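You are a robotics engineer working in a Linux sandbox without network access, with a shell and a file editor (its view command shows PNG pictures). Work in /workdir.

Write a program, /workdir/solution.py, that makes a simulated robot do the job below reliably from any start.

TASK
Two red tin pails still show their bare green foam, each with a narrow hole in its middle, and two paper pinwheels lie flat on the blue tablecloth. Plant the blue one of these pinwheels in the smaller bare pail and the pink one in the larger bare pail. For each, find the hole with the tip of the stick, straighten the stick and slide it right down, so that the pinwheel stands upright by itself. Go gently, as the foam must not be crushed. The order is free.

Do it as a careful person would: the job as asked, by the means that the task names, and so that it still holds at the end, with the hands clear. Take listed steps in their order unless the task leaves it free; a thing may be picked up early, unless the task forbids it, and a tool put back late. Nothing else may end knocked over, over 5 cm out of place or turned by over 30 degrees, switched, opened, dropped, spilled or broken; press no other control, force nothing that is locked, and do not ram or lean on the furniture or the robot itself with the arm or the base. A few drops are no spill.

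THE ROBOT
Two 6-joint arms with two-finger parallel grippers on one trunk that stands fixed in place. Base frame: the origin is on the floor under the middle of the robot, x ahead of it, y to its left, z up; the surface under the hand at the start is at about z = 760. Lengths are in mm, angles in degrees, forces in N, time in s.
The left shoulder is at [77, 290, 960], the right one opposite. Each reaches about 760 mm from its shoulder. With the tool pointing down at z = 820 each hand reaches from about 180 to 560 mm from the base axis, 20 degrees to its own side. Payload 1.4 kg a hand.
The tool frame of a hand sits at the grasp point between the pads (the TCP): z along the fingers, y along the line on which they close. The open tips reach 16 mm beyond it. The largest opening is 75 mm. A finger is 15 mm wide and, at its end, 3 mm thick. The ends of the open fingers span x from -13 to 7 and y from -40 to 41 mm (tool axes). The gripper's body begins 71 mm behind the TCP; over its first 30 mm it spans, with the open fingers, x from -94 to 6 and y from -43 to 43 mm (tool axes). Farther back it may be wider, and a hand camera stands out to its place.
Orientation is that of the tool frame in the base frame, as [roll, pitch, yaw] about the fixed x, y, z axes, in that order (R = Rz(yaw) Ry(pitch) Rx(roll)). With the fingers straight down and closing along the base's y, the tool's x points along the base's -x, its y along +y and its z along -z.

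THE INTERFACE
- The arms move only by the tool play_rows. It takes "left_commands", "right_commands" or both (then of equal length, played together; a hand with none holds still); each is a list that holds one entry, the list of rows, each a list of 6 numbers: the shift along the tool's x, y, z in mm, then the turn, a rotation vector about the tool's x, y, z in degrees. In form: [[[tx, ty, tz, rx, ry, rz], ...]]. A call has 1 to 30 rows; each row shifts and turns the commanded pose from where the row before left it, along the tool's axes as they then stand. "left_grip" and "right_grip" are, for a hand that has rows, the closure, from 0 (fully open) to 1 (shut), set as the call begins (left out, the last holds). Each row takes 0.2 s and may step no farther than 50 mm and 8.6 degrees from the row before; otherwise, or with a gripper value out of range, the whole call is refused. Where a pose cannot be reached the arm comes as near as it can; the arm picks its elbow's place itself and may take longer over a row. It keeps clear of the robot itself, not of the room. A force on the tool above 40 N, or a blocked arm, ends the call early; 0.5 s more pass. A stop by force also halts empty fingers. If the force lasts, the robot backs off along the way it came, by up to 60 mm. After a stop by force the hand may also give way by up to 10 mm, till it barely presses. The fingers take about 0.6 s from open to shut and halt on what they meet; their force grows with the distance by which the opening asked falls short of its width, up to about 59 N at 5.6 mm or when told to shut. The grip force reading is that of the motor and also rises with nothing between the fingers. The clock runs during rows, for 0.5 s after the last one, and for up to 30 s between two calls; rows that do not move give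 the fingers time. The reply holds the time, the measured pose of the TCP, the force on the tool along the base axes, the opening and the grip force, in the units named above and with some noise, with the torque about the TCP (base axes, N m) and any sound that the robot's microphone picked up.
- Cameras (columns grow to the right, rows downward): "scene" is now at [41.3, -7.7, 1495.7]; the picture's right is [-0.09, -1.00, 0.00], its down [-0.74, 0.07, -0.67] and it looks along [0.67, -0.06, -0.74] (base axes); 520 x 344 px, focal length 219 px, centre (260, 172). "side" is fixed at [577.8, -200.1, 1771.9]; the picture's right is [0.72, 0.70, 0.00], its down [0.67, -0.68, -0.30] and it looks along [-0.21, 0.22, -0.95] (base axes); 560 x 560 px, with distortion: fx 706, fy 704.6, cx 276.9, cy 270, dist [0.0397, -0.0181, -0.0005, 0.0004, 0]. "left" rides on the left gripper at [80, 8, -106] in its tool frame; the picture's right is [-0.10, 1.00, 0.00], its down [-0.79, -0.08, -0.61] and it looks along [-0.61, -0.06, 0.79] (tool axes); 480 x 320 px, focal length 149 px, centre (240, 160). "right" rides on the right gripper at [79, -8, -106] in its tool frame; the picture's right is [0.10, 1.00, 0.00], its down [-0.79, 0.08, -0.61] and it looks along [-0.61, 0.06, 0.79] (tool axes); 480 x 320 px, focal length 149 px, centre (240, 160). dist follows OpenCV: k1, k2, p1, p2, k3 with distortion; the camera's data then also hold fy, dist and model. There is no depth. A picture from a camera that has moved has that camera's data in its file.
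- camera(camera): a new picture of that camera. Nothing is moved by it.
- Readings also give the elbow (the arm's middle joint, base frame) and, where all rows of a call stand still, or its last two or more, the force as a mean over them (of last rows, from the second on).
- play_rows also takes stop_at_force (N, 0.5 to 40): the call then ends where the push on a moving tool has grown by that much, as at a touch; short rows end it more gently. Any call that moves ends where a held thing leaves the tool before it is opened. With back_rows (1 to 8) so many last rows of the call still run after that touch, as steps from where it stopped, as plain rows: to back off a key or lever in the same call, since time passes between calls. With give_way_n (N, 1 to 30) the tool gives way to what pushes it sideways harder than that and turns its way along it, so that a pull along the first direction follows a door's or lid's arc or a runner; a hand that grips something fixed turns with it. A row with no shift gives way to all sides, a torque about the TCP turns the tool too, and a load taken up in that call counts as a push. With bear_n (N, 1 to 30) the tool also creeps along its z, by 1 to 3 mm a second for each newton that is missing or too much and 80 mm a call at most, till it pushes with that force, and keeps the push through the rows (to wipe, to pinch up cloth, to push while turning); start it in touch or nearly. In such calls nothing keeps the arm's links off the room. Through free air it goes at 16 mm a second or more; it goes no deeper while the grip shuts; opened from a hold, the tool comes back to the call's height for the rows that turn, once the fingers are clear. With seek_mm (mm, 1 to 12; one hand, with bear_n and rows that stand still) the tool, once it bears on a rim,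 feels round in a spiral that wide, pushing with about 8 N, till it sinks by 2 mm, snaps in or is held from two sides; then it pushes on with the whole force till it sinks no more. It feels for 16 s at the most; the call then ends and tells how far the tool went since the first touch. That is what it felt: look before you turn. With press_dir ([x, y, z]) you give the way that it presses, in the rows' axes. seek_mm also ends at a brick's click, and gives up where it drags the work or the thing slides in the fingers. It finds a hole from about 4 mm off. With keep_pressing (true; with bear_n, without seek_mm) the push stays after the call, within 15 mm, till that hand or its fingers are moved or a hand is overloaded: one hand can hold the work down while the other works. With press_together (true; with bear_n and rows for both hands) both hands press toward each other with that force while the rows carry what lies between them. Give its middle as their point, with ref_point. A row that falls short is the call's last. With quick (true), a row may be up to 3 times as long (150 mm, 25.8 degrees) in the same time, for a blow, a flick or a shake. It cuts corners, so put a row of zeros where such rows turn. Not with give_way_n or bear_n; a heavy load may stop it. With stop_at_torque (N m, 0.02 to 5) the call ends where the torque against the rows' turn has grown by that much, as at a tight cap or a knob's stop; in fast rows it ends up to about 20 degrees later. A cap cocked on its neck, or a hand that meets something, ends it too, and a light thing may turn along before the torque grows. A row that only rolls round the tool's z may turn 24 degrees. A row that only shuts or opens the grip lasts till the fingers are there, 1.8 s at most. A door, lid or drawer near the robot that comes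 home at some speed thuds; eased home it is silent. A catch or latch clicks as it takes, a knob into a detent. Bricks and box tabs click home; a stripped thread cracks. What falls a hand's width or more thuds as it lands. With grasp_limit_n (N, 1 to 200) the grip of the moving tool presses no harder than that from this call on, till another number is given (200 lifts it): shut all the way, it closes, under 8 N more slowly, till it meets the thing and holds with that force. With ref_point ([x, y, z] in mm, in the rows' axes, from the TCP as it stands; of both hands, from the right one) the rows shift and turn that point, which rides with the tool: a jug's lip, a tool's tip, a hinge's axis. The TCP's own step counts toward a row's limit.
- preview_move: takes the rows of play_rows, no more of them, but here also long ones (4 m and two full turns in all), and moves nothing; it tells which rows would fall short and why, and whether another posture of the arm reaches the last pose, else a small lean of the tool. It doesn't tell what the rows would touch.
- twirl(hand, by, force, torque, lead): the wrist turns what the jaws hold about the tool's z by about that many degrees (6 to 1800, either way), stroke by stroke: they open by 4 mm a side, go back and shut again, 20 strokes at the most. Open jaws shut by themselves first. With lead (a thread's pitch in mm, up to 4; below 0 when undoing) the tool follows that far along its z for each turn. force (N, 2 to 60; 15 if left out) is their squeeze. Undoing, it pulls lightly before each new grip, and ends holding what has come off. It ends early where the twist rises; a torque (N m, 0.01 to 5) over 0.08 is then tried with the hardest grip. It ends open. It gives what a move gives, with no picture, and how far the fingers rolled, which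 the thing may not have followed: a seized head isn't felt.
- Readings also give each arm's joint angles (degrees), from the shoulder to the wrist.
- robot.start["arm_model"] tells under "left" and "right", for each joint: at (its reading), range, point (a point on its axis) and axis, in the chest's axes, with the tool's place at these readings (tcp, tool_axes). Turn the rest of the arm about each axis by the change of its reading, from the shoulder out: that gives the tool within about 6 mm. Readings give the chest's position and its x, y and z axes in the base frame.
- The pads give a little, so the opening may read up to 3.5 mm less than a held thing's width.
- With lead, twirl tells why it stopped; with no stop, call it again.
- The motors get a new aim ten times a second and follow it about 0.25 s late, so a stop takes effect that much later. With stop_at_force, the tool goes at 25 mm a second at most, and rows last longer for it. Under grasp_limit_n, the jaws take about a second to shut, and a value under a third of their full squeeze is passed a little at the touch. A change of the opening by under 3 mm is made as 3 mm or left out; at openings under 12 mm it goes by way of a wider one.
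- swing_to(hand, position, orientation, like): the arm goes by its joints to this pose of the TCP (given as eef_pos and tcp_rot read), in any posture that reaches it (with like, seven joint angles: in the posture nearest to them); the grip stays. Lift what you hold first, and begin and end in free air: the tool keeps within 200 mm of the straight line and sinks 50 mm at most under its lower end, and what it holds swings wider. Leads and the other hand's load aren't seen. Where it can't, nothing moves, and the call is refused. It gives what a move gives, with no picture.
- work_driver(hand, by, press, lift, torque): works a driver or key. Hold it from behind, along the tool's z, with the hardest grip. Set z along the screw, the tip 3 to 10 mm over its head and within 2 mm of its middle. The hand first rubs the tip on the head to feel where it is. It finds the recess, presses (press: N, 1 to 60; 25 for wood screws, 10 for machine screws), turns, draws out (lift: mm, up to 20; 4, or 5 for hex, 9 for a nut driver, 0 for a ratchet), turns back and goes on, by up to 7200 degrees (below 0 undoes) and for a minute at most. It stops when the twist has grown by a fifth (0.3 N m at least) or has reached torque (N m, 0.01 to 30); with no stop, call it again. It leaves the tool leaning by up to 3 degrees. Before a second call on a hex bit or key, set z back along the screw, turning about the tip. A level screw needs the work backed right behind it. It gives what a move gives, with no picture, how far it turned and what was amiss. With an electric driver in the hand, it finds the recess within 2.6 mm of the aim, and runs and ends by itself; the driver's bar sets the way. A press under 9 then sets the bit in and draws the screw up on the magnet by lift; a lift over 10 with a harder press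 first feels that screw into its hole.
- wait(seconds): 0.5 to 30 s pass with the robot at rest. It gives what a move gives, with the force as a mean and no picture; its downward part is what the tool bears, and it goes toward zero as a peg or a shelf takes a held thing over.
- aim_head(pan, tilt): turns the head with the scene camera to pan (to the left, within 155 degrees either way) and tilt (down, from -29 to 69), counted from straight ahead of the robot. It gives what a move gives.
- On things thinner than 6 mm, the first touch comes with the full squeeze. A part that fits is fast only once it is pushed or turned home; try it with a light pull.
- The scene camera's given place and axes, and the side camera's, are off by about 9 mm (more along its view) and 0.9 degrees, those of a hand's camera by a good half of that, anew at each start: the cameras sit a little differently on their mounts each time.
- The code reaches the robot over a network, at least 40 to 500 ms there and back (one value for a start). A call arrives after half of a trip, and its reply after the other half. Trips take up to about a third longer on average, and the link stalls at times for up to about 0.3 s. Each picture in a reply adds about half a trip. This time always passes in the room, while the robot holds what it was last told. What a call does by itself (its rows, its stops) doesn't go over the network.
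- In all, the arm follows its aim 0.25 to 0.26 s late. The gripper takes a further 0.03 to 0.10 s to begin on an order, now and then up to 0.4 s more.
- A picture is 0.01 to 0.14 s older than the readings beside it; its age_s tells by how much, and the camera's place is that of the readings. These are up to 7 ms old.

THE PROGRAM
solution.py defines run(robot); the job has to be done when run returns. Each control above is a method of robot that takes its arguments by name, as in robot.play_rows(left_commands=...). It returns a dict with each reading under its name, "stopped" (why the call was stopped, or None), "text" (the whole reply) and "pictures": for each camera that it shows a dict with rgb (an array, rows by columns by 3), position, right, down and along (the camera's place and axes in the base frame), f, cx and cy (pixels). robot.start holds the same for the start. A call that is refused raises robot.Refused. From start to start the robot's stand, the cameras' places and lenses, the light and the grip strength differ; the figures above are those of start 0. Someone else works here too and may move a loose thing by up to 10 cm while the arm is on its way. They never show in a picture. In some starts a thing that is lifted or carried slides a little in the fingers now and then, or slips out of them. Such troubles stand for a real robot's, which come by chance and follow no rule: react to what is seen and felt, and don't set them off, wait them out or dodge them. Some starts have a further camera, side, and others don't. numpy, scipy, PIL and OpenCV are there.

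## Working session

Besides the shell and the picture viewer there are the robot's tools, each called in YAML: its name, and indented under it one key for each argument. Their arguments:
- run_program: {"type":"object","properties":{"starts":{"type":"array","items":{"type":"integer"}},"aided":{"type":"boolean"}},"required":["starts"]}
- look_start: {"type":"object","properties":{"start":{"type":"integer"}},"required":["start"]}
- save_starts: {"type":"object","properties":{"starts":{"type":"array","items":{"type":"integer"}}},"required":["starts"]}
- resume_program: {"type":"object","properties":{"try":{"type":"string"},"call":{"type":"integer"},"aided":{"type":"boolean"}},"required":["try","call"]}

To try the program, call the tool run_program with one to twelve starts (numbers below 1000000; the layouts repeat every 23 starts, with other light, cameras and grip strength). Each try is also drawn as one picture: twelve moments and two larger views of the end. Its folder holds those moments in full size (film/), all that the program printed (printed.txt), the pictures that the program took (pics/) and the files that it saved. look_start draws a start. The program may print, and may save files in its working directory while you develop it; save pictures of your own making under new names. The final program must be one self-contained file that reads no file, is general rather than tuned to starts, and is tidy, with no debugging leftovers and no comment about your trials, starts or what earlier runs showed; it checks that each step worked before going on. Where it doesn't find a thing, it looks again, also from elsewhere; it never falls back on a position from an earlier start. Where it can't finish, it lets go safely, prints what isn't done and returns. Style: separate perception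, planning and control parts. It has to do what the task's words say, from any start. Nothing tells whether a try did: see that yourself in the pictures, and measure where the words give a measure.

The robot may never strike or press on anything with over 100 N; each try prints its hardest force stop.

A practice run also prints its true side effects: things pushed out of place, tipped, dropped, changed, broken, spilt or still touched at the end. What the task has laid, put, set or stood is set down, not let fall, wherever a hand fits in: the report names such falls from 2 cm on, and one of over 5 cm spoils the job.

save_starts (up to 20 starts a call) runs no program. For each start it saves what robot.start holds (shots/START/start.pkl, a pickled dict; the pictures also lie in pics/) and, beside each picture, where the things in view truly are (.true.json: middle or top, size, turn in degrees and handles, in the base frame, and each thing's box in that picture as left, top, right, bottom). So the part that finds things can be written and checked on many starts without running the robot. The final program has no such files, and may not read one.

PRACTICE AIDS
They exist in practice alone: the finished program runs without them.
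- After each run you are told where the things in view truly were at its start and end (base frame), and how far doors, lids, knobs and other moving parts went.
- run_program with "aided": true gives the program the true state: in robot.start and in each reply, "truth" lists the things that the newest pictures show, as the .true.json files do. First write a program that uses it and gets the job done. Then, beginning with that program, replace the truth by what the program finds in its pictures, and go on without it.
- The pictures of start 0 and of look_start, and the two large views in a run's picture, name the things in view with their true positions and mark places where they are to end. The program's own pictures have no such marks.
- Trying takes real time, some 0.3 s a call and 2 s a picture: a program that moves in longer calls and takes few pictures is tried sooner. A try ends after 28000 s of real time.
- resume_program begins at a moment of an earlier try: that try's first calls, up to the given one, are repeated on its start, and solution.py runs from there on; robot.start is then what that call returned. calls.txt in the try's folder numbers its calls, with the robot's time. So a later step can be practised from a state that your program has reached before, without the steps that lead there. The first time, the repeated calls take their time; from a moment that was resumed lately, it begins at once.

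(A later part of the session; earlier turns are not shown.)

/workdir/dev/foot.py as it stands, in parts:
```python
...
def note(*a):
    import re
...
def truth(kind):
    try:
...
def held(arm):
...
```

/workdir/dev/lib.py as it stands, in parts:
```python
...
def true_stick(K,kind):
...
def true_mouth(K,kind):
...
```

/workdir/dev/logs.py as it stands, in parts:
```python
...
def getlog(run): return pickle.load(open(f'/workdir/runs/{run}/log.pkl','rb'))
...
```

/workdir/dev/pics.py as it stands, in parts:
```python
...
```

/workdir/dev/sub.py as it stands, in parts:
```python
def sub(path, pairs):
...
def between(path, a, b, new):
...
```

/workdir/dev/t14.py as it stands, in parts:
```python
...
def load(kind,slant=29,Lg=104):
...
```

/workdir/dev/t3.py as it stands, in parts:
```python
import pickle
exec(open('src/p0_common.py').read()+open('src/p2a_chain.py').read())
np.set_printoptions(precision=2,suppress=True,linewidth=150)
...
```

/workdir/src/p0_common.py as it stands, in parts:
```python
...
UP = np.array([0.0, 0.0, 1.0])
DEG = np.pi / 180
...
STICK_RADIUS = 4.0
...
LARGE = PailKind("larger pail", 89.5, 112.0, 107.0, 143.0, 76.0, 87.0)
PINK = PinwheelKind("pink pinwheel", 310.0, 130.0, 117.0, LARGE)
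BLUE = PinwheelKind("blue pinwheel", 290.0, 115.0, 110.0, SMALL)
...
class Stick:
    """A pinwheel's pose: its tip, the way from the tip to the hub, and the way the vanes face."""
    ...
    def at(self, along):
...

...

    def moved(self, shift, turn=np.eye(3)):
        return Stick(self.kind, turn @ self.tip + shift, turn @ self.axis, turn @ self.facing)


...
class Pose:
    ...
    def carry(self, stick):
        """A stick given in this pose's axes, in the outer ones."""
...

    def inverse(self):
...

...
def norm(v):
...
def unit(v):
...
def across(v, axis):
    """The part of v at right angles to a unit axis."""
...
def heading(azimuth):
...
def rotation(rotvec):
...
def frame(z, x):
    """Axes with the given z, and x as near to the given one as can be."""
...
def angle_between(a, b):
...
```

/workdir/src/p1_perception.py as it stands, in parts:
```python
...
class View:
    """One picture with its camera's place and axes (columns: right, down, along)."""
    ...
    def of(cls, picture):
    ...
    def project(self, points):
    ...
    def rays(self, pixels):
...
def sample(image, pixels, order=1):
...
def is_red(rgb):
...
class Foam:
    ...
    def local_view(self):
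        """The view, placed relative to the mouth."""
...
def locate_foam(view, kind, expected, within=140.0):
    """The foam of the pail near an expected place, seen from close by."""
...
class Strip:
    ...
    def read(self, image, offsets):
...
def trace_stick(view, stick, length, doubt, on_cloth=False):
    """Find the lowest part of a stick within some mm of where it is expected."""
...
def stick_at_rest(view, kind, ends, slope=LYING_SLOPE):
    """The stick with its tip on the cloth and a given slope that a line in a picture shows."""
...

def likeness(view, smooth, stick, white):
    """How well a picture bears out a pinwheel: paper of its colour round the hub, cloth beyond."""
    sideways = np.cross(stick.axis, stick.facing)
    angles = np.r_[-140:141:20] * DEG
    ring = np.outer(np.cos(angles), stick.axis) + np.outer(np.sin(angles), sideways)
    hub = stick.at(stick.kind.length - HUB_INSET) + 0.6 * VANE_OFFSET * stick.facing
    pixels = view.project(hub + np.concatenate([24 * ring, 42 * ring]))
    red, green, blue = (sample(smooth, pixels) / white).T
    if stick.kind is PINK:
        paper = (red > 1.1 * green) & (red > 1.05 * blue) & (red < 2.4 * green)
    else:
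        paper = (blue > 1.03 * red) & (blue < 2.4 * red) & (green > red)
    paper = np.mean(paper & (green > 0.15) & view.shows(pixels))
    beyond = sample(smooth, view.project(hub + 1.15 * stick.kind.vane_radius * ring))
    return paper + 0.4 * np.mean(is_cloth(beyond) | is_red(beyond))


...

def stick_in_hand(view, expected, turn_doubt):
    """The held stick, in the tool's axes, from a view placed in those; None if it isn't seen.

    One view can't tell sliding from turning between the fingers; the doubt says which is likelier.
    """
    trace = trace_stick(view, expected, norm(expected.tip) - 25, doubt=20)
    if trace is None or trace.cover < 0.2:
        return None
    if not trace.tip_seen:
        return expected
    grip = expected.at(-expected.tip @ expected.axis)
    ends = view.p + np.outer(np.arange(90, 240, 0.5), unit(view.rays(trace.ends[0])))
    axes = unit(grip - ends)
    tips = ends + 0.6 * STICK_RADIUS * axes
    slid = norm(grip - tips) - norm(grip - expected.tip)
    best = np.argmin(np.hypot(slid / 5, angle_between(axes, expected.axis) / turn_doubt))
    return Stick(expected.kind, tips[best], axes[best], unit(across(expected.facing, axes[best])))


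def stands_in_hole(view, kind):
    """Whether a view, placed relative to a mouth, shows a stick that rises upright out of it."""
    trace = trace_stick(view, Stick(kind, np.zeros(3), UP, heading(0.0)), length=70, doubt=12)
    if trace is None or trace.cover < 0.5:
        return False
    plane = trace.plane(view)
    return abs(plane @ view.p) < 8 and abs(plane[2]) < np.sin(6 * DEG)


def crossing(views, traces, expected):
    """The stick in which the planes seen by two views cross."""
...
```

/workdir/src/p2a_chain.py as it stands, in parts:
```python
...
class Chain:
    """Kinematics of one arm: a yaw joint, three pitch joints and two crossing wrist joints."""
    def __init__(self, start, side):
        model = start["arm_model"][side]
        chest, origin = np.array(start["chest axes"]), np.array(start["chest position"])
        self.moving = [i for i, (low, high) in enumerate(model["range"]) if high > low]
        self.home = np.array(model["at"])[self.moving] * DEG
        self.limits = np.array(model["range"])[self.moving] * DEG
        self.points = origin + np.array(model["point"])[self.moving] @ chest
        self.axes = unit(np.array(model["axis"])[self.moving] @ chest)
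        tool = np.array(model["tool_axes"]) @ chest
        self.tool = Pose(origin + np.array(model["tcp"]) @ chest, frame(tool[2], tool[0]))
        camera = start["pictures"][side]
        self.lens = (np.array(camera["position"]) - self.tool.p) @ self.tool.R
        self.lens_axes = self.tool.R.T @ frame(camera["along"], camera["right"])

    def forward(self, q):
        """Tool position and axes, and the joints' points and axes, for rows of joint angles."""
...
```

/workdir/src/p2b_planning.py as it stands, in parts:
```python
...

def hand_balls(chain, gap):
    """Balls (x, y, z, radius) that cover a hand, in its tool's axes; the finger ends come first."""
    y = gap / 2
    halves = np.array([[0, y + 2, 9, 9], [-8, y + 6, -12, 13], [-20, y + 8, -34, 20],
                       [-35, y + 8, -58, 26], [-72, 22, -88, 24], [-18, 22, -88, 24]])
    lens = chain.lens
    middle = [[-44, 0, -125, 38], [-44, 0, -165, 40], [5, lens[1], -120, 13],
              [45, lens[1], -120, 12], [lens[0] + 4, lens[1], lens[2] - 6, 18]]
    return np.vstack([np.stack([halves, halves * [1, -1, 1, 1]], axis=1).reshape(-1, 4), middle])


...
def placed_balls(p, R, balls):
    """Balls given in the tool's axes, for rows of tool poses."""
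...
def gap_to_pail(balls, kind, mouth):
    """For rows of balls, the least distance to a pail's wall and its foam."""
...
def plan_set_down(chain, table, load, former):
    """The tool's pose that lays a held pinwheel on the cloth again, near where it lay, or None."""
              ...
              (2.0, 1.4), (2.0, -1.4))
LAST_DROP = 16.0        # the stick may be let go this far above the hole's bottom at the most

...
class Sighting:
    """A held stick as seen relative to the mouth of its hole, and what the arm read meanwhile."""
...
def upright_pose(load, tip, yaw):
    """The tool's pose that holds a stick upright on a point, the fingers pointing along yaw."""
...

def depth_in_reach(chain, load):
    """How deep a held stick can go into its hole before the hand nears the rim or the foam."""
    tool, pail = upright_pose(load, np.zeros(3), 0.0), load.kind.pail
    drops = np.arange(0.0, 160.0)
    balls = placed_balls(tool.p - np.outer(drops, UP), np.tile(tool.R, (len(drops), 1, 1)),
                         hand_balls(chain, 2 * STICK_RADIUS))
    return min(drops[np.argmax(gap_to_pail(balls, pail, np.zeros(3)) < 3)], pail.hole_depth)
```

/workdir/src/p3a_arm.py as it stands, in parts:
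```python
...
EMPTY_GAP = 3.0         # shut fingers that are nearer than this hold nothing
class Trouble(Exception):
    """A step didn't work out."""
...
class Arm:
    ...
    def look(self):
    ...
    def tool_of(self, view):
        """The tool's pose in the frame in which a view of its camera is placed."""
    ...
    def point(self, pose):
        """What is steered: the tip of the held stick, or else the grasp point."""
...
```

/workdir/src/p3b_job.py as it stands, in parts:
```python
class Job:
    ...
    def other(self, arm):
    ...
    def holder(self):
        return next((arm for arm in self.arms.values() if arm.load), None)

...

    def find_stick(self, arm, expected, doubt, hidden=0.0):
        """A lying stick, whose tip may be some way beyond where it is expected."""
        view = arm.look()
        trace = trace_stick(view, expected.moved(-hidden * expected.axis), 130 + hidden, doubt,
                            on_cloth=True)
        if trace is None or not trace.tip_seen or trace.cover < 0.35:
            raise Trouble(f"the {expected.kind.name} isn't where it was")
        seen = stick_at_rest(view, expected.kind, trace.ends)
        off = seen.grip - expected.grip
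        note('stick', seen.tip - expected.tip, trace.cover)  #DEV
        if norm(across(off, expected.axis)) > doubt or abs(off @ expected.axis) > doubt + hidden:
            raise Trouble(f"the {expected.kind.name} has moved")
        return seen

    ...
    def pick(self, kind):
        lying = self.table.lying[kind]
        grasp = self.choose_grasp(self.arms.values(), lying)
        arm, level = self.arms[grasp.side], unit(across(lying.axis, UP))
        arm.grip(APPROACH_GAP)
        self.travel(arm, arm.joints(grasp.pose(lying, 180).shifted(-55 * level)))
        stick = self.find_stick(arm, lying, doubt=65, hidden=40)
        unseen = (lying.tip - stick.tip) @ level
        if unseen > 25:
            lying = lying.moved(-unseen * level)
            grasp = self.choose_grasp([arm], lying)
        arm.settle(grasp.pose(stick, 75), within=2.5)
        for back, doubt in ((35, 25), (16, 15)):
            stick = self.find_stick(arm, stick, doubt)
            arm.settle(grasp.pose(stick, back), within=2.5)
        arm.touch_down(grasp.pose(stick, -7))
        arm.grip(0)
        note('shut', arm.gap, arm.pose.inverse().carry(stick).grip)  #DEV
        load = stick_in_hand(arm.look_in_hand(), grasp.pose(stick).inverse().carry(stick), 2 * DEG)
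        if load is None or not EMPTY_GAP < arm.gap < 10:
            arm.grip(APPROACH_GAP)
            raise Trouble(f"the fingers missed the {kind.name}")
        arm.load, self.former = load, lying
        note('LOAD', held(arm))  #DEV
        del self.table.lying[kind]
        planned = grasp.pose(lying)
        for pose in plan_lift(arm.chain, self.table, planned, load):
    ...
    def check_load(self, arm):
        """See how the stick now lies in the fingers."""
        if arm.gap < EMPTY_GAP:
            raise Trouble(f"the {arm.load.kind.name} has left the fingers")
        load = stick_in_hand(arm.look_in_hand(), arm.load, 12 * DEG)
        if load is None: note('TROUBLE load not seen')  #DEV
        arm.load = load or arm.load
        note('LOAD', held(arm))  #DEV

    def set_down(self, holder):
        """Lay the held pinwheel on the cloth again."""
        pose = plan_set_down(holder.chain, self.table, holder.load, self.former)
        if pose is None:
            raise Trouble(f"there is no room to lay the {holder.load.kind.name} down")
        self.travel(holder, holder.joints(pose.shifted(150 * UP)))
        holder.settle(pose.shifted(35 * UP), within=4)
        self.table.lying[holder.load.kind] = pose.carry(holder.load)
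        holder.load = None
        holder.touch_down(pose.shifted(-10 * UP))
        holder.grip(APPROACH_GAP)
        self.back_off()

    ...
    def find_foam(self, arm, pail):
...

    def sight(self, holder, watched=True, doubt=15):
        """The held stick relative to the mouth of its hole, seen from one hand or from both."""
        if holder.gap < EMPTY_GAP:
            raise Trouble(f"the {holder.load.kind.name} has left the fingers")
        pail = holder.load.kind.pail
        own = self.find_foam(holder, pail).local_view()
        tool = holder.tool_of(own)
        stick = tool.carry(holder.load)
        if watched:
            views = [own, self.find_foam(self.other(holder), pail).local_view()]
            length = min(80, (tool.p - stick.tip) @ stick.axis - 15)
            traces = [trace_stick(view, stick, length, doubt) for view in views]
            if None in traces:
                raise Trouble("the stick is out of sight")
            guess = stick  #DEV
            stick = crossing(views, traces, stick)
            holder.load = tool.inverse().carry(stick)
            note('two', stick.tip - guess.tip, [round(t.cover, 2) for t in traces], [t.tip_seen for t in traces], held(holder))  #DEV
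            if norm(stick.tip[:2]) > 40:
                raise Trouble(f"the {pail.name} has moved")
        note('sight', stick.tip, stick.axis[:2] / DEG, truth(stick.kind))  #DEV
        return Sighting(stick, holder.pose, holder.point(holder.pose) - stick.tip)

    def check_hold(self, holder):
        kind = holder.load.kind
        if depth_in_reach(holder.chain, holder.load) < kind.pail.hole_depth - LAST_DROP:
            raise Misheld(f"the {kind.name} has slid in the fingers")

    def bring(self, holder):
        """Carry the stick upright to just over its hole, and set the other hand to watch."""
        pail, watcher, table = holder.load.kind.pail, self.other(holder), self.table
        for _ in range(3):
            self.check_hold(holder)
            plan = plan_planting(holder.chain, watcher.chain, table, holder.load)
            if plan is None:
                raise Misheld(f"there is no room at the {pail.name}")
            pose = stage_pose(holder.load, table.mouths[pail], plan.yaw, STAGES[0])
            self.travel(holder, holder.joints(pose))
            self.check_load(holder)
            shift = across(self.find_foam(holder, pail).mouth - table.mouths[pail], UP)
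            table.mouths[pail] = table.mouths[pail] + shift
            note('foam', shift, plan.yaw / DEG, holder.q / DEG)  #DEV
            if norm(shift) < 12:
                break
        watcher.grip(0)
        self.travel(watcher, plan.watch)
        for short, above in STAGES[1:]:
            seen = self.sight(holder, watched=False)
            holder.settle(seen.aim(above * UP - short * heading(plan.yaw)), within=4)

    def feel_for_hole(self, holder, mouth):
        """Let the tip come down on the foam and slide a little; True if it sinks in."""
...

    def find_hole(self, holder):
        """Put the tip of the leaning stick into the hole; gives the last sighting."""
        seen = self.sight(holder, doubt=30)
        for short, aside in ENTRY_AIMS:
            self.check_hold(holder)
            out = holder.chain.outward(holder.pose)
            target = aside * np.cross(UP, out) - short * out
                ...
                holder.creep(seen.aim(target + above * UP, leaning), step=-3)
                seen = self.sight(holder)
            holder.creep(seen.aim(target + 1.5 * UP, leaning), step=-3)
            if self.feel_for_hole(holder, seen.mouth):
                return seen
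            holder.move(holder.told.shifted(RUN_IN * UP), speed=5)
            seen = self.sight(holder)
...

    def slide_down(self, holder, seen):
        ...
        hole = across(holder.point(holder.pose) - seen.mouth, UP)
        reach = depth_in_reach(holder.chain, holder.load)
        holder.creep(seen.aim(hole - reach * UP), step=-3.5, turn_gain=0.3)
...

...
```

```bash
cd /workdir/dev && cat sub.py && cat > e40.py <<'E'
from sub import *
sub('p0_common.py', [
("130.0, 117.0, LARGE", "130.0, 114.0, LARGE"),
('''    def moved(self, shift, turn=np.eye(3)):
        return Stick(self.kind, turn @ self.tip + shift, turn @ self.axis, turn @ self.facing)
''', '''    def nearest(self, point):
        return self.at((point - self.tip) @ self.axis)

    def moved(self, shift, turn=np.eye(3)):
        return Stick(self.kind, turn @ self.tip + shift, turn @ self.axis, turn @ self.facing)

    def turned(self, rotvec, about):
        turn = rotation(rotvec)
        return self.moved(about - turn @ about, turn)
''')])
s = open('../src/p1_perception.py').read()
a = s.index('def stick_in_hand('); b = s.index('def stands_in_hole(')
s = s[:a] + '''def stick_in_hand(view, expected):
    """The held stick, in the tool's axes, from a view placed in those; None if it isn't seen.

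    One view shows how far the stick has slid along itself, but not how far it has pivoted.
    """
    trace = trace_stick(view, expected, norm(expected.tip) - 25, doubt=20)
    if trace is None or trace.cover < 0.2:
        return None
    if not trace.tip_seen:
        return expected
    grip = expected.nearest(np.zeros(3))
    ends = view.p + np.outer(np.arange(90, 240, 0.5), unit(view.rays(trace.ends[0])))
    best = np.argmin(angle_between(grip - ends, expected.axis))
    axis = unit(grip - ends[best])
    tip = ends[best] + 0.6 * STICK_RADIUS * axis
    return Stick(expected.kind, tip, axis, unit(across(expected.facing, axis)))


''' + s[b:]
s = s.rstrip('\n') + '''


def held_stick(views, tool, load):
    """The stick in a tool's fingers as two views show it, or None; it may have pivoted there."""
    def fit(guess, doubt):
        length = min(80, (tool.p - guess.tip) @ guess.axis - 15)
        traces = [trace_stick(view, guess, length, doubt) for view in views]
        if None in traces or not any(trace.tip_seen for trace in traces):
            return 0.0, guess
        stick = crossing(views, traces, guess)
        if norm(stick.nearest(tool.p) - tool.p) > 28 or not 60 < norm(stick.tip - tool.p) < 170:
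            return 0.0, guess
        return min(trace.cover for trace in traces), stick

    expected, best = tool.carry(load), (0.45, None)
    for pivot in np.array([0, 12, 24, 36, -12, 48]) * DEG:
        guess = expected.turned(pivot * tool.R[:, 1], expected.nearest(tool.p))
        cover, stick = fit(guess, doubt=22)
        if norm(stick.tip - guess.tip) > 8:
            cover, stick = fit(stick, doubt=10)
        if cover > 0.8:
            return stick
        if cover > best[0]:
            best = (cover, stick)
    return best[1]


'''
open('../src/p1_perception.py', 'w').write(s)
E
python3 e40.py; cat > t18.py <<'E'
from lib import *
import re
runs = sys.argv[1:]
for d in sorted(sum((glob.glob('../runs/' + r) for r in runs), [])):
    log = pickle.load(open(d + '/log.pkl', 'rb')); lines = open(d + '/notes.txt').read().split('\n'); fresh = False; out = []
    for i, l in enumerate(lines):
        m = re.match(r'\s*(\d+) LOAD L (\S+) s (\S+).*TL (\S+) s (\S+)', l)
        if m and ' shut ' in lines[i - 1]: fresh = True; L, s, tl0 = float(m[2]), float(m[3]) * DEG, float(m[5])
        if m: tl = float(m[5])
        if fresh and (' two ' in l or 'out of sight' in l):
            fresh = False; n = int(l.split()[0])
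            side = log[n - 1][1]['camera']; kind = PINK if side == 'left' else BLUE; ch = Chain(log[0][2], side)
            mouth = true_mouth(log[n][3], kind)
            vs = [locate_foam(View.of(log[k][2]['pictures'][log[k][1]['camera']]), kind.pail, mouth).local_view() for k in (n - 1, n)]
            R = vs[0].R @ ch.lens_axes.T; tool = Pose(vs[0].p - R @ ch.lens, R)
            ax = -np.array([np.cos(s), 0, np.sin(s)]); load = Stick(kind, -L * ax, ax, unit(across(np.array([0, 0, 1.]), ax)))
            t0 = time.time(); st = held_stick(vs, tool, load); t0 = time.time() - t0
            if st is None: out.append(f'{n}:None'); continue
            h = tool.inverse().carry(st); T = true_stick(log[n][3], kind)
            err = st.tip - (T.tip - mouth); px = vs[0].project(st.tip)
            if norm(err) > 4 or tl - tl0 < -9 or angle_between(T.axis, st.axis) > 3 * DEG:
                out.append(f"{n}: L{-h.tip @ h.axis:.0f} s{np.arcsin(-h.axis[2]) / DEG:.0f} g{h.nearest(np.zeros(3))[2]:.0f} dTL{tl - tl0:.0f} err{norm(err):.1f}/{angle_between(T.axis, st.axis) / DEG:.1f} row{px[1]:.0f} {t0:.1f}s")
            else: out.append('.')
    print(d[8:], ' | '.join(out))
E
time python3 t18.py '023_start4' '023_start10' '024_*' '025_*'
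```

```text
def sub(path, pairs):
    path='/workdir/src/'+path
    s=open(path).read()
    for a,b in pairs:
        assert s.count(a)==1, (path, s.count(a), a)
        s=s.replace(a,b)
    open(path,'w').write(s)
def between(path, a, b, new):
    path='/workdir/src/'+path
    s=open(path).read(); i=s.index(a); j=s.index(b,i) if b else len(s)
    open(path,'w').write(s[:i]+new+s[j:])
023_start10 49: L110 s16 g20 dTL-12 err1.6/1.1 row14 0.2s | 157: L111 s20 g9 dTL-9 err1.6/0.7 row9 0.2s
023_start4 . | . | . | .
024_start12 . | 118: L100 s11 g-0 dTL-19 err8.1/2.6 row2 0.2s | . | . | . | . | 569:None | . | . | 852: L98 s16 g-11 dTL-16 err3.5/0.4 row6 0.2s | .
024_start13 48: L99 s6 g16 dTL-22 err6.0/2.8 row13 0.2s | . | .
024_start14 . | 128: L107 s17 g0 dTL-11 err4.6/1.3 row3 0.2s | 293: L109 s12 g-17 dTL-14 err20.4/2.4 row-32 0.3s | . | 487: L110 s5 g-12 dTL-20 err18.2/1.4 row-38 0.3s | 556: L115 s-5 g-17 dTL-32 err25.3/1.4 row-92 0.4s | .
024_start15 . | .
024_start16 40: L103 s17 g1 dTL-11 err3.1/1.2 row9 0.2s | . | 260: L106 s16 g-5 dTL-13 err0.6/0.9 row-2 0.2s | .
024_start17 . | .
024_start18 . | .
024_start19 . | .
024_start20 . | .
024_start21 50: L101 s-3 g21 dTL-29 err11.2/1.8 row-2 0.2s | 122: L97 s5 g23 dTL-24 err11.6/2.8 row18 0.2s | . | .
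024_start22 . | .
024_start8 . | . | . | . | . | . | . | . | . | . | . | .
025_start12 .
025_start16 .
025_start8 .
real	0m22.247s
user	0m21.781s
sys	0m0.365s
```

```bash
cd /workdir/dev && cat > t19.py <<'E'
from logs import *
cases=[(a.split(':')[0],int(a.split(':')[1])) for a in sys.argv[1:]]
rows=[]
for run,n in cases:
    L=getlog(run); ims=[]
    side=L[n-1][1]['camera']; kind=PINK if side=='left' else BLUE; mouth=true_mouth(L[n][3],kind); T=true_stick(L[n][3],kind)
    for k in (n-1,n):
        pic=L[k][2]['pictures'][L[k][1]['camera']]; v=View.of(pic); f=locate_foam(v,kind.pail,mouth); lv=f.local_view()
        im=cv2.resize(np.ascontiguousarray(pic['rgb'][...,::-1]),None,fx=2,fy=2,interpolation=cv2.INTER_CUBIC)
        for p in lv.project(np.vstack([T.at(np.array([0.,40,80]))-mouth,np.zeros(3)])): cv2.circle(im,(int(2*p[0]+1),int(2*p[1]+1)),3,(0,255,255),1)
        cv2.putText(im,f'{run} {k} hole {f.hole_seen} {f.misfit:.2f}',(3,380),0,0.6,(0,255,255),2); ims.append(im[:390])
    rows.append(np.hstack(ims))
cv2.imwrite('m.png',np.vstack(rows))
E
python3 t19.py 024_start21:122 024_start12:569 024_start14:293
```

```text
(no output)
```

View /workdir/dev/m.png

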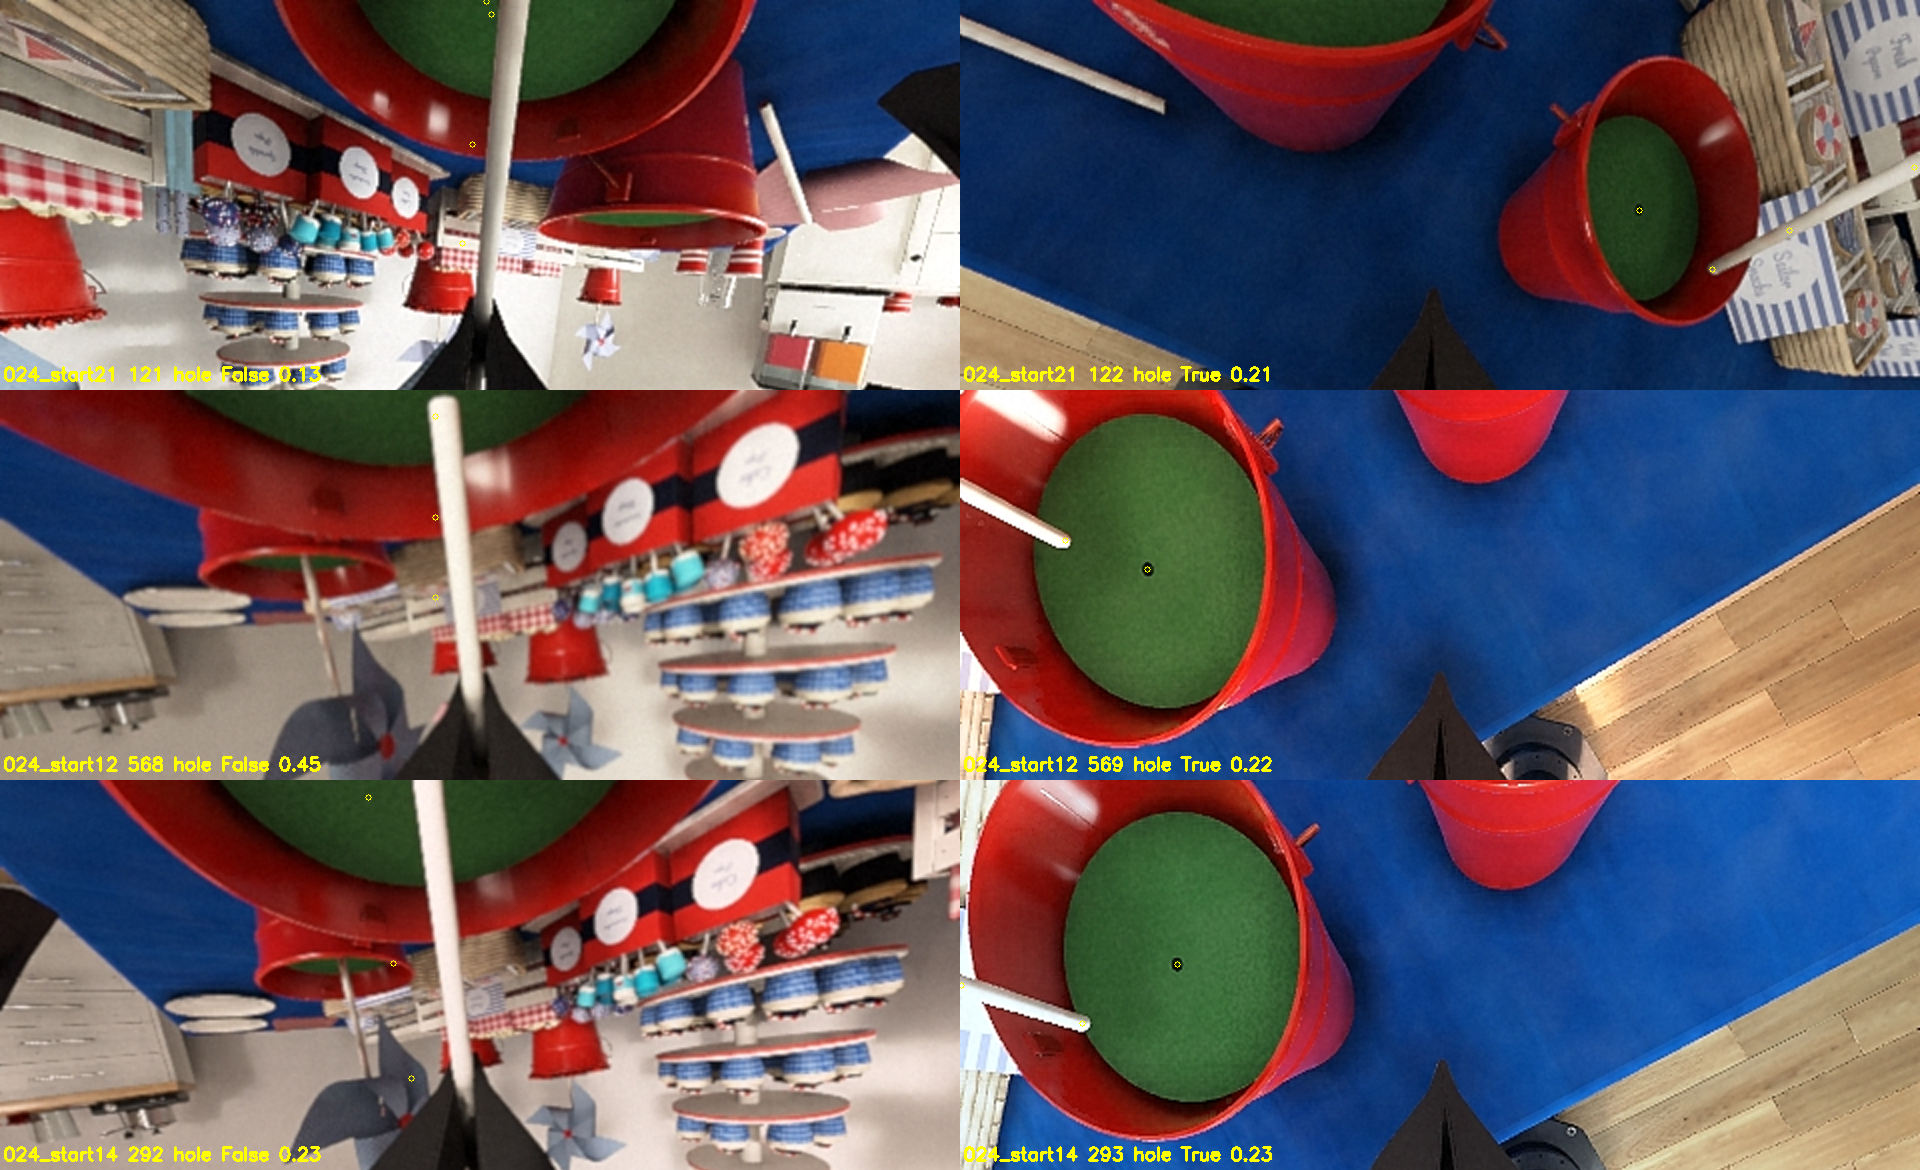

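```bash
cd /workdir/dev && cat > t20.py <<'E'
from lib import *
import re
res = []
for d in sorted(sum((glob.glob('../runs/' + r) for r in sys.argv[1:]), [])):
    log = pickle.load(open(d + '/log.pkl', 'rb')); lines = open(d + '/notes.txt').read().split('\n'); out = []; S = []
    for i, l in enumerate(lines):
        if ' sight ' in l and ' two ' in lines[i - 1]: S.append(l)
        if ' ENTER ' in l:
            txt = ''
            for sl in S[-2:]:
                n = int(sl.split()[0]); num = [float(x) for x in re.findall(r'-?\d+\.\d*', sl)]
                side = log[n - 1][1]['camera']; kind = PINK if side == 'left' else BLUE
                mouth = true_mouth(log[n][3], kind)
                fs = [locate_foam(View.of(log[k][2]['pictures'][log[k][1]['camera']]), kind.pail, mouth) for k in (n - 1, n)]
                err = np.array(num[:3]) - num[5:8]
                txt += ''.join('H' if f.hole_seen else '-' for f in fs) + f"{fs[0].view.project(fs[0].mouth)[1]:.0f}/{norm(err[:2]):.1f} "
            res.append((fs[0].hole_seen, fs[1].hole_seen, 'True' in l, norm(err[:2])))
            out.append(kind.name[0] + ' ' + txt + ('OK' if 'True' in l else 'x'))
    print(d[8:], ' | '.join(out))
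a = np.array(res, float)
for h in (0, 1):
  for w in (0, 1):
    g = (a[:, 0] == h) & (a[:, 1] == w)
    if g.any(): print(h, w, g.sum(), a[g, 2].mean(), np.percentile(a[g, 3], [50, 90]))
E
time python3 t20.py '022_*' '023_*' '024_*' '025_*'
```

```text
022_start0 p -H-20/0.3 -H-2/0.9 OK | b -H-6/0.4 HH11/0.1 OK
022_start1 p -H0/2.5 H-24/0.8 OK | b -H-6/0.4 HH19/1.1 OK
022_start2 p -H1/1.6 H-12/1.3 OK | b -H-4/0.9 HH11/0.4 x | b -H2/1.2 HH14/0.9 OK
022_start3 p -H-7/1.6 H-14/1.2 OK | b -H-9/1.2 HH15/0.5 OK
023_start10 p -H-21/1.7 HH5/0.2 OK | b -H-29/0.6 -H-4/0.5 OK
023_start11 p -H-2/0.7 HH17/0.6 OK | b -H-8/1.4 HH6/0.6 OK
023_start4 p -H-29/1.2 -H1/1.1 OK | b -H-4/1.5 H-19/0.3 OK | p -H-1/4.6 HH18/4.4 OK | b -H-8/2.0 HH11/2.6 x | b -H-5/1.0 HH11/2.1 OK
023_start5 p -H-5/1.1 H-13/1.0 OK | b -H-9/0.4 HH12/0.4 x | b -H-6/1.2 HH13/0.3 OK
023_start6 p HH1/0.1 H-24/1.1 OK | b -H-3/1.1 H-19/1.4 OK
023_start7 p HH3/1.2 HH19/1.2 OK | b -H-7/1.0 HH12/0.4 OK
023_start8 b -H-11/1.1 HH12/0.8 x | b -H-6/0.4 HH8/1.0 OK
023_start9 p -H-2/1.8 H-17/1.4 OK | b -H-5/0.6 H-16/1.5 x | b -H-5/1.1 HH14/1.0 x | b -H-6/1.1 HH11/1.1 OK
024_start12 b -H-53/10.5 -H-8/4.7 x | b -H-4/0.6 H-17/0.4 OK | p -H-37/34.5 ---1/19.1 OK
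024_start13 p -H-15/0.7 -H-1/1.1 OK | b -H-8/0.8 HH10/1.1 x | b -H-4/0.6 HH13/1.4 OK
024_start14 b -H-34/0.7 -H-11/0.2 x | b -H-30/1.2 -H-9/4.1 x | b -H-36/2.9 -H-13/3.6 OK | p -H-11/1.1 -H2/0.4 OK | p -H-11/0.7 -H3/0.9 x | p -H-15/1.2 HH2/1.0 x | p -H-16/0.6 -H2/1.0 OK
024_start15 p -H-10/1.3 H-5/0.2 OK | b -H-27/2.1 -H-4/1.2 x | b -H-24/1.4 -H-3/1.1 x | b -H-27/1.7 -H-3/0.3 OK
024_start16 b -H-5/1.3 HH10/0.6 x | b -H-5/0.7 HH9/1.2 OK | p -H-14/0.8 H-9/0.6 x | p -H-16/0.3 H-7/0.9 OK
024_start17 p -H-21/0.7 H-7/1.7 OK | b -H-7/0.2 HH11/0.4 OK
024_start18 p -H-12/0.9 HH6/1.3 OK | b -H-4/1.0 HH16/1.4 OK
024_start19 p -H-7/0.9 --12/0.1 OK | b -H-5/0.7 HH13/1.0 x | b -H-8/0.1 HH15/1.2 x | b -H-8/0.9 HH14/0.8 x | b -H-7/1.0 HH13/0.2 x | b -H-8/1.3 HH10/0.5 OK
024_start20 p -H-14/1.5 -H2/1.4 OK | b -H-8/0.6 HH7/0.9 x | b -H-9/1.2 HH10/0.4 x | b -H-12/1.0 H-13/0.7 x | b -H-13/1.6 H-14/1.0 x | b -H-15/1.0 HH12/1.4 OK
024_start21 p -H-10/1.3 HH7/0.7 OK | b -H-1/0.9 HH15/1.3 OK
024_start22 p -H-8/1.1 H-10/0.3 OK | b HH3/0.8 HH13/0.8 OK
024_start8 b -H-7/0.4 H-19/1.5 x | b -H-5/0.8 HH14/0.3 x | b -H-9/0.6 HH14/0.8 OK
025_start12 p -H-24/1.4 H-4/1.2 x | p -H-11/0.9 HH1/0.6 OK
025_start16 p -H-16/1.8 H-8/0.7 OK
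025_start8 b -H-5/0.6 HH12/0.6 x | b -H-5/0.1 HH14/0.7 x | b -H-1/1.2 HH12/1.7 OK
0 0 2 1.0 [ 9.64 17.24]
0 1 15 0.6 [1.08 3.9 ]
1 0 20 0.7 [0.96 1.5 ]
1 1 44 0.6136363636363636 [0.8  1.44]
real	0m24.708s
user	0m24.468s
sys	0m0.340s
```

```bash
cd /workdir/dev && cat > e41.py <<'E'
from sub import *
sub('p1_perception.py', [
('''def likeness(view, smooth, stick, white):''', '''def lying_stick(view, expected, doubt, longer=0.0):
    """A lying stick seen from close by, or None; its tip may be some way beyond the expected one."""
    trace = trace_stick(view, expected.moved(-longer * expected.axis), 150 + longer, doubt,
                        on_cloth=True)
    if trace is None or not trace.tip_seen or trace.cover < 0.25:
        return None
    end, far = trace.ends
    way = unit(far - end)
    behind_pail = is_red(sample(view.rgb, end - np.outer([3, 5], way))).any()
    if behind_pail and (end - view.project(expected.at(12.0))) @ way > 0:
        end = end + way * ((view.project(expected.tip) - end) @ way)
    return stick_at_rest(view, expected.kind, [end, far])


def likeness(view, smooth, stick, white):'''),
('''def stands_in_hole(view, kind):
    """Whether a view, placed relative to a mouth, shows a stick that rises upright out of it."""
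    trace = trace_stick(view, Stick(kind, np.zeros(3), UP, heading(0.0)), length=70, doubt=12)
    if trace is None or trace.cover < 0.5:
        return False
    plane = trace.plane(view)
    return abs(plane @ view.p) < 8 and abs(plane[2]) < np.sin(6 * DEG)
''', '''def stands_in_hole(view, kind, axis=UP):
    """Whether a view, placed relative to a mouth, shows a stick that rises out of it."""
    trace = trace_stick(view, Stick(kind, np.zeros(3), axis, heading(0.0)), length=70, doubt=12)
    if trace is None or trace.cover < 0.5:
        return False
    plane = trace.plane(view)
    return abs(plane @ view.p) < 8 and abs(plane @ axis) < np.sin(6 * DEG)
''')])
sub('p2b_planning.py', [
('''    """Balls (x, y, z, radius) that cover a hand, in its tool's axes; the finger ends come first."""
    y = gap / 2
    halves = np.array([[0, y + 2, 9, 9], [-8, y + 6, -12, 13], [-20, y + 8, -34, 20],
                       [-35, y + 8, -58, 26], [-72, 22, -88, 24], [-18, 22, -88, 24]])
    lens = chain.lens
    middle = [[-44, 0, -125, 38], [-44, 0, -165, 40], [5, lens[1], -120, 13],
              [45, lens[1], -120, 12], [lens[0] + 4, lens[1], lens[2] - 6, 18]]
    return np.vstack([np.stack([halves, halves * [1, -1, 1, 1]], axis=1).reshape(-1, 4), middle])
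''', '''    """Balls that cover a gripper, and its camera on a stalk, in the tool's axes."""
    x, y, z = chain.lens
    return np.vstack([gripper_balls(gap), [5, y, -120, 13], [45, y, -120, 12], [x + 4, y, z - 6, 18]])
'''),
('''def hand_balls(chain, gap):''', '''def gripper_balls(gap):
    """Balls (x, y, z, radius) that cover a gripper, in the tool's axes; a finger's end is first."""
    y = gap / 2
    half = np.array([[0, y + 2, 9, 9], [-8, y + 6, -12, 13], [-20, y + 8, -34, 20],
                     [-35, y + 8, -58, 26], [-72, 22, -88, 24], [-18, 22, -88, 24]])
    return np.vstack([half, half * [1, -1, 1, 1], [-44, 0, -125, 38], [-44, 0, -165, 40]])


def hand_balls(chain, gap):'''),
("LAST_DROP = 16.0 ", "LEAST_SLANT = 17 * DEG  # of the fingers to the stick, for the hand's camera to pass the rim\nLAST_DROP = 16.0 "),
])
between('p2b_planning.py', 'def depth_in_reach(', None, '''def depth_in_reach(load):
    """How deep a held stick can go into its hole before the gripper nears the rim or the foam."""
    tool, pail = upright_pose(load, np.zeros(3), 0.0), load.kind.pail
    drops = np.arange(0.0, 180.0)
    balls = placed_balls(tool.p - np.outer(drops, UP), np.tile(tool.R, (len(drops), 1, 1)),
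                         gripper_balls(2 * STICK_RADIUS))
    return min(drops[np.argmax(gap_to_pail(balls, pail, np.zeros(3)) < 3)], pail.hole_depth)


def fit_to_plant(chain, load):
    """Whether a stick is held with its tip in the hand's sight, and so that it can go right down."""
    _, down, along = (load.tip - chain.lens) @ chain.lens_axes
    return (-down / along < LENS_REACH and -load.axis[2] > np.sin(LEAST_SLANT)
            and depth_in_reach(load) >= load.kind.pail.hole_depth - LAST_DROP)


''')
sub('p2b_planning.py', [("-down / along < LENS_REACH", "-down / along < chain.lens_reach")])
sub('p2a_chain.py', [('''frame(camera["along"], camera["right"])
''', '''frame(camera["along"], camera["right"])
        self.lens_reach = (camera["cy"] + 3) / camera["f"]      # tangent to its picture's top
''')])
sub('p3b_job.py', [
('''    def find_stick(self, arm, expected, doubt, hidden=0.0):
        """A lying stick, whose tip may be some way beyond where it is expected."""
        view = arm.look()
        trace = trace_stick(view, expected.moved(-hidden * expected.axis), 130 + hidden, doubt,
                            on_cloth=True)
        if trace is None or not trace.tip_seen or trace.cover < 0.35:
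            raise Trouble(f"the {expected.kind.name} isn't where it was")
        seen = stick_at_rest(view, expected.kind, trace.ends)
        off = seen.grip - expected.grip
        note('stick', seen.tip - expected.tip, trace.cover)  #DEV
        if norm(across(off, expected.axis)) > doubt or abs(off @ expected.axis) > doubt + hidden:
''', '''    def find_stick(self, arm, expected, doubt, longer=0.0):
        seen = lying_stick(arm.look(), expected, doubt, longer)
        if seen is None:
            raise Trouble(f"the {expected.kind.name} isn't where it was")
        off = seen.grip - expected.grip
        note('stick', seen.tip - expected.tip)  #DEV
        if norm(across(off, expected.axis)) > doubt or abs(off @ expected.axis) > doubt + longer:
'''),
("doubt=65, hidden=40)", "doubt=65, longer=40)"),
(".inverse().carry(stick), 2 * DEG)", ".inverse().carry(stick))"),
("arm.load, 12 * DEG)", "arm.load)"),
('''        if depth_in_reach(holder.chain, holder.load) < kind.pail.hole_depth - LAST_DROP:
''', '''        if not fit_to_plant(holder.chain, holder.load):
'''),
("reach = depth_in_reach(holder.chain, holder.load)", "reach = depth_in_reach(holder.load)"),
])
between('p3b_job.py', '    def sight(self', '    def check_hold(', '''    def sight(self, holder, watched=True):
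        """The held stick relative to the mouth of its hole, seen from one hand or from both."""
        if holder.gap < EMPTY_GAP:
            raise Trouble(f"the {holder.load.kind.name} has left the fingers")
        pail = holder.load.kind.pail
        own = self.find_foam(holder, pail).local_view()
        tool = holder.tool_of(own)
        stick = tool.carry(holder.load)
        if watched:
            views = [own, self.find_foam(self.other(holder), pail).local_view()]
            guess = stick  #DEV
            stick = held_stick(views, tool, holder.load)
            if stick is None:
                raise Trouble("the stick is out of sight")
            holder.load = tool.inverse().carry(stick)
            note('two', stick.tip - guess.tip, held(holder))  #DEV
            self.check_hold(holder)
            if norm(stick.tip[:2]) > 45:
                raise Trouble(f"the {pail.name} has moved")
        note('sight', stick.tip, stick.axis[:2] / DEG, truth(stick.kind))  #DEV
        return Sighting(stick, holder.pose, holder.point(holder.pose) - stick.tip)

''')
sub('p3b_job.py', [("self.sight(holder, doubt=30)", "self.sight(holder)"),
('''            self.check_hold(holder)
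            out = holder.chain''', '''            out = holder.chain'''),
('''            if self.feel_for_hole(holder, seen.mouth):
                return seen
''', '''            if self.feel_for_hole(holder, seen.mouth) and self.seen_in_hole(holder, leaning):
                return seen
'''),
('''    def find_hole(self, holder):''', '''    def seen_in_hole(self, holder, axis):
        kind = holder.load.kind
        view = self.find_foam(self.other(holder), kind.pail).local_view()
        note('INHOLE', stands_in_hole(view, kind, axis))  #DEV
        return stands_in_hole(view, kind, axis)

    def find_hole(self, holder):'''),
('''        pose = plan_set_down(holder.chain, self.table, holder.load, self.former)
''', '''        holder.load = holder.load.moved(-holder.load.nearest(np.zeros(3)))
        pose = plan_set_down(holder.chain, self.table, holder.load, self.former)
''')])
E
python3 e41.py; cd ..; awk '$1>=84 && $1<=101' runs/024_start13/notes.txt | cut -c1-150; grep -h -B7 "ENTER False" runs/024_start19/notes.txt runs/024_start20/notes.txt | grep -E "press|ENTER" | cut -c1-60 | paste - - - - | cut -c1-200
```

```text
 84 steer right [ 422. -210.9 817.2] [-0.73 0.43 -0.59] [-0.04 0.19 -0.09] [-2.27 1.98 -4.53] [-0.2 -1. 2.1]
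 85 stick [2.14 3.28 0. ] 1.00
 86 steer right [ 422.3 -200.9 795.9] [ 0.35 -0.2 2.73] [ 0.04 -0.19 0.09] [-2.03 1.84 -2.62] [-1.5 -1.1 1.6]
 87 steer right [ 422.1 -200.8 796.2] [ 0.55 -0.3 2.43] [ 0.05 -0.28 0.06] [-1.64 1.64 -0.92] [ 2.9 -0.6 -0.5]
 88 steer right [ 422.1 -200.5 795.9] [ 0.55 -0.6 2.73] [ 0.04 -0.19 0.09] [-1.25 1.22 0.98] [2.8 0. 0. ]
 89 steer right [ 420.5 -200.7 796.4] [ 2.15 -0.4 2.23] [ 0.11 -0.56 0.06] [0.26 0.94 2.54] [ 1.9 0. -2.1]
 90 steer right [ 421.5 -200.8 797.7] [ 1.15 -0.3 0.93] [-0.12 -0.41 -0.18] [1.06 0.73 3.19] [-2.2 -0.3 -0.9]
 91 steer right [ 422.6 -200.6 797.5] [-1.14 0.8 -2.78] [-0.05 0.13 -0.06] [0.61 1.05 3.19] [-0.7 0.6 0.3]
 92 steer right [ 424.3 -199.9 797.2] [-2.88 1.09 -5.46] [ 0.01 0.66 -0.09] [-0.55 1.49 3.19] [ 4.4 -0.6 -0.9]
 93 steer right [ 423. -199.9 798.7] [1.3 0. 2. ] [-0.06 -0.21 -0.06] [0.36 1.49 4.59] [ 2.8 0.2 -1.2]
 94 steer right [ 421.9 -199.8 799. ] [ 2.4 -0.1 1.7] [-0. -0.48 -0.06] [2.04 1.42 5.78] [ 0.4 0.7 -2.2]
 95 steer right [ 424.4 -199.6 802.2] [-0.1 -0.3 -1.5] [-0.04 0.19 -0.04] [1.97 1.21 4.73] [ 3.1 -0.2 -2.9]
 96 steer right [ 424.3 -199.6 802.1] [ 0. -0.3 -1.4] [-0.04 0.19 -0.04] [1.97 1. 3.75] [ 1.6 0.7 -1.3]
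 97 steer right [ 424.4 -199.5 802.1] [-0.1 -0.4 -1.4] [-0.04 0.19 -0.04] [1.9 0.72 2.77] [ 0.3 0.2 -0.4]
 98 steer right [ 424.8 -199.5 802.1] [-0.5 -0.4 -1.4] [-0.06 0.28 -0.1 ] [1.55 0.44 1.79] [ 1.4 -0.4 0.1]
 99 steer right [ 424.5 -199.4 802.5] [-0.2 -0.5 -1.8] [-0.04 0.19 -0.04] [1.41 0.09 0.53] [ 1.7 -0.7 0. ]
100 steer right [ 424.7 -199.9 802.3] [-0.4 0. -1.6] [-0.04 0.19 -0.04] [ 1.13 0.09 -0.59] [-0.5 -0.4 0.5]
101 shut 0.00 [-1.92 -2.51 19.31]
171 press [-1.71 0.63 1.17] lag 8.14 [0.7 0.1 2. ]	172 press [-0.91 0.68 0.14] lag 9.30 [ 1.5 -0.2 2.1]	173 press [ 0.72 1.79 -0.27] lag 11.10 [ 5. -0.2 2.4]	174 press [ 1.15 1.77 -0.59] lag 12.98 [ 1
175 press [ 3.01 2.21 -1.12] lag 14.65 [ 0.5 -0.7 3. ]	176 press [ 3.32 3.36 -1.44] lag 16.53 [-1.8 -1.1 3.4]	177 press [ 4.34 3.38 -1.68] lag 18.49 [ 2.5 -0.9 4.9]	177 ENTER False [ 4.34 3.38 -1.68]
204 press [-1.98 0.06 -0.3 ] lag 6.82 [-2.9 -0.3 0.9]	205 press [-0.91 0.78 -0.48] lag 8.84 [3.2 0.3 1.9]	206 press [-0.43 0.59 -0.92] lag 10.60 [1.5 0. 2.6]	207 press [ 0.47 0.81 -1.88] lag 11.84 [3.
208 press [ 1.08 1.04 -2.11] lag 13.81 [ 2.7 -0.9 4.5]	209 press [ 2.4 1.13 -2.09] lag 16.03 [1.7 0.2 4.4]	210 press [ 3.8 1.71 -2.56] lag 17.76 [ 2.4 -0.6 5.9]	210 ENTER False [ 3.8 1.71 -2.56]
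235 press [-2.13 1.14 -0.48] lag 1.05 [4.7 0. 2.4]	236 press [-1.68 1.42 -0.71] lag 3.03 [ 4.6 -0.8 2.7]	237 press [-0.66 1.86 -0.67] lag 5.27 [8. 0.1 3.2]	238 press [ 0.33 2.26 -1.24] lag 6.89 [ 5.3 
239 press [ 0.75 1.9 -1.98] lag 8.35 [ 4.3 -0.2 4.1]	240 press [ 1.4 2.22 -2.33] lag 10.20 [ 5. -1.5 4.8]	241 press [ 1.79 2.65 -2.47] lag 12.26 [ 4.8 -0.9 4.9]	241 ENTER False [ 1.79 2.65 -2.47]
268 press [-2.28 0.03 -0.53] lag 0.97 [-2.1 0.2 0.8]	269 press [-1.64 -0.12 -0.67] lag 3.03 [ 2.5 -0.5 2.7]	270 press [-0.81 0.11 -1.35] lag 4.55 [4.2 0.4 2.1]	271 press [-0.51 0.32 -1.92] lag 6.18 [ 
272 press [-0.24 0.26 -2.43] lag 7.87 [-0.4 0. 3.6]	273 press [-0.02 0.7 -2.56] lag 9.94 [3.2 0.5 4.4]	274 press [ 0.26 1.4 -2.88] lag 11.82 [ 3.8 -0.5 4.5]	274 ENTER False [ 0.26 1.4 -2.88]
175 press [-1.89 0.22 -0.01] lag -4.17 [12.3 0. 2. ]	176 press [-1.41 0.52 -0.34] lag -2.30 [10.3 -0.7 2.6]	177 press [-0.66 0.52 -0.67] lag -0.44 [11. -0.4 3.4]	178 press [-0.18 0.24 -1.7 ] lag 0.73 
179 press [ 0.23 0.61 -1.83] lag 2.80 [ 6.7 -1.3 3.5]	180 press [ 0.88 1.12 -2.2 ] lag 4.64 [ 9.7 -1.4 3.7]	181 press [ 1.23 1.54 -2.46] lag 6.58 [ 7.8 -1.4 4.3]	181 ENTER False [ 1.23 1.54 -2.46]
204 press [-2.17 -0.21 -0.39] lag -0.32 [ 4.4 -1.1 0.8]	205 press [-1.41 -0.01 -1.13] lag 1.14 [ 5.3 -1.4 2.1]	206 press [-1.02 0.13 -1.9 ] lag 2.57 [ 7.5 -0.8 3. ]	207 press [-0.62 0.66 -2.23] lag 4.
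208 press [-0.22 0.82 -2.56] lag 6.30 [ 7.4 -1.1 3. ]	209 press [ 0.25 1. -2.73] lag 8.33 [ 3.6 -0.4 2.5]	210 press [ 0.38 1.08 -2.77] lag 10.50 [ 5.6 -1.1 4.5]	210 ENTER False [ 0.38 1.08 -2.77]
235 press [-1.11 0.38 -0.13] lag -2.04 [4.8 0.4 1.4]	236 press [-0.72 0.26 -0.6 ] lag -0.31 [ 7.6 -0.9 2.3]	237 press [-0.62 0.35 -0.9 ] lag 1.59 [5.1 0. 2.1]	238 press [-0.32 0.7 -1.43] lag 3.26 [ 7.
239 press [ 0.71 0.25 -1.3 ] lag 5.59 [11.3 -1.2 3.5]	240 press [ 1.03 0.82 -1.83] lag 7.26 [7.1 0. 3.8]	241 press [ 1.19 1.48 -2.13] lag 9.16 [ 8.4 -1.8 3.8]	241 ENTER False [ 1.19 1.48 -2.13]
264 press [-1.96 -0.56 -0.68] lag 0.93 [0.3 0.4 2.4]	265 press [-1.67 -0.49 -0.91] lag 2.90 [5.4 0.3 2.3]	266 press [-0.49 -0.13 -1.78] lag 4.23 [5.2 0. 4. ]	267 press [-0.11 0.08 -2.11] lag 6.10 [6.5
268 press [ 0.45 0.68 -2.72] lag 7.68 [ 4.3 -1.4 3.5]	269 press [ 0.94 1.22 -3.11] lag 9.50 [ 7.2 -0.3 5.2]	270 press [ 1.15 1.66 -3.17] lag 11.64 [ 5.4 -0.7 4.4]	270 ENTER False [ 1.15 1.66 -3.17]
```

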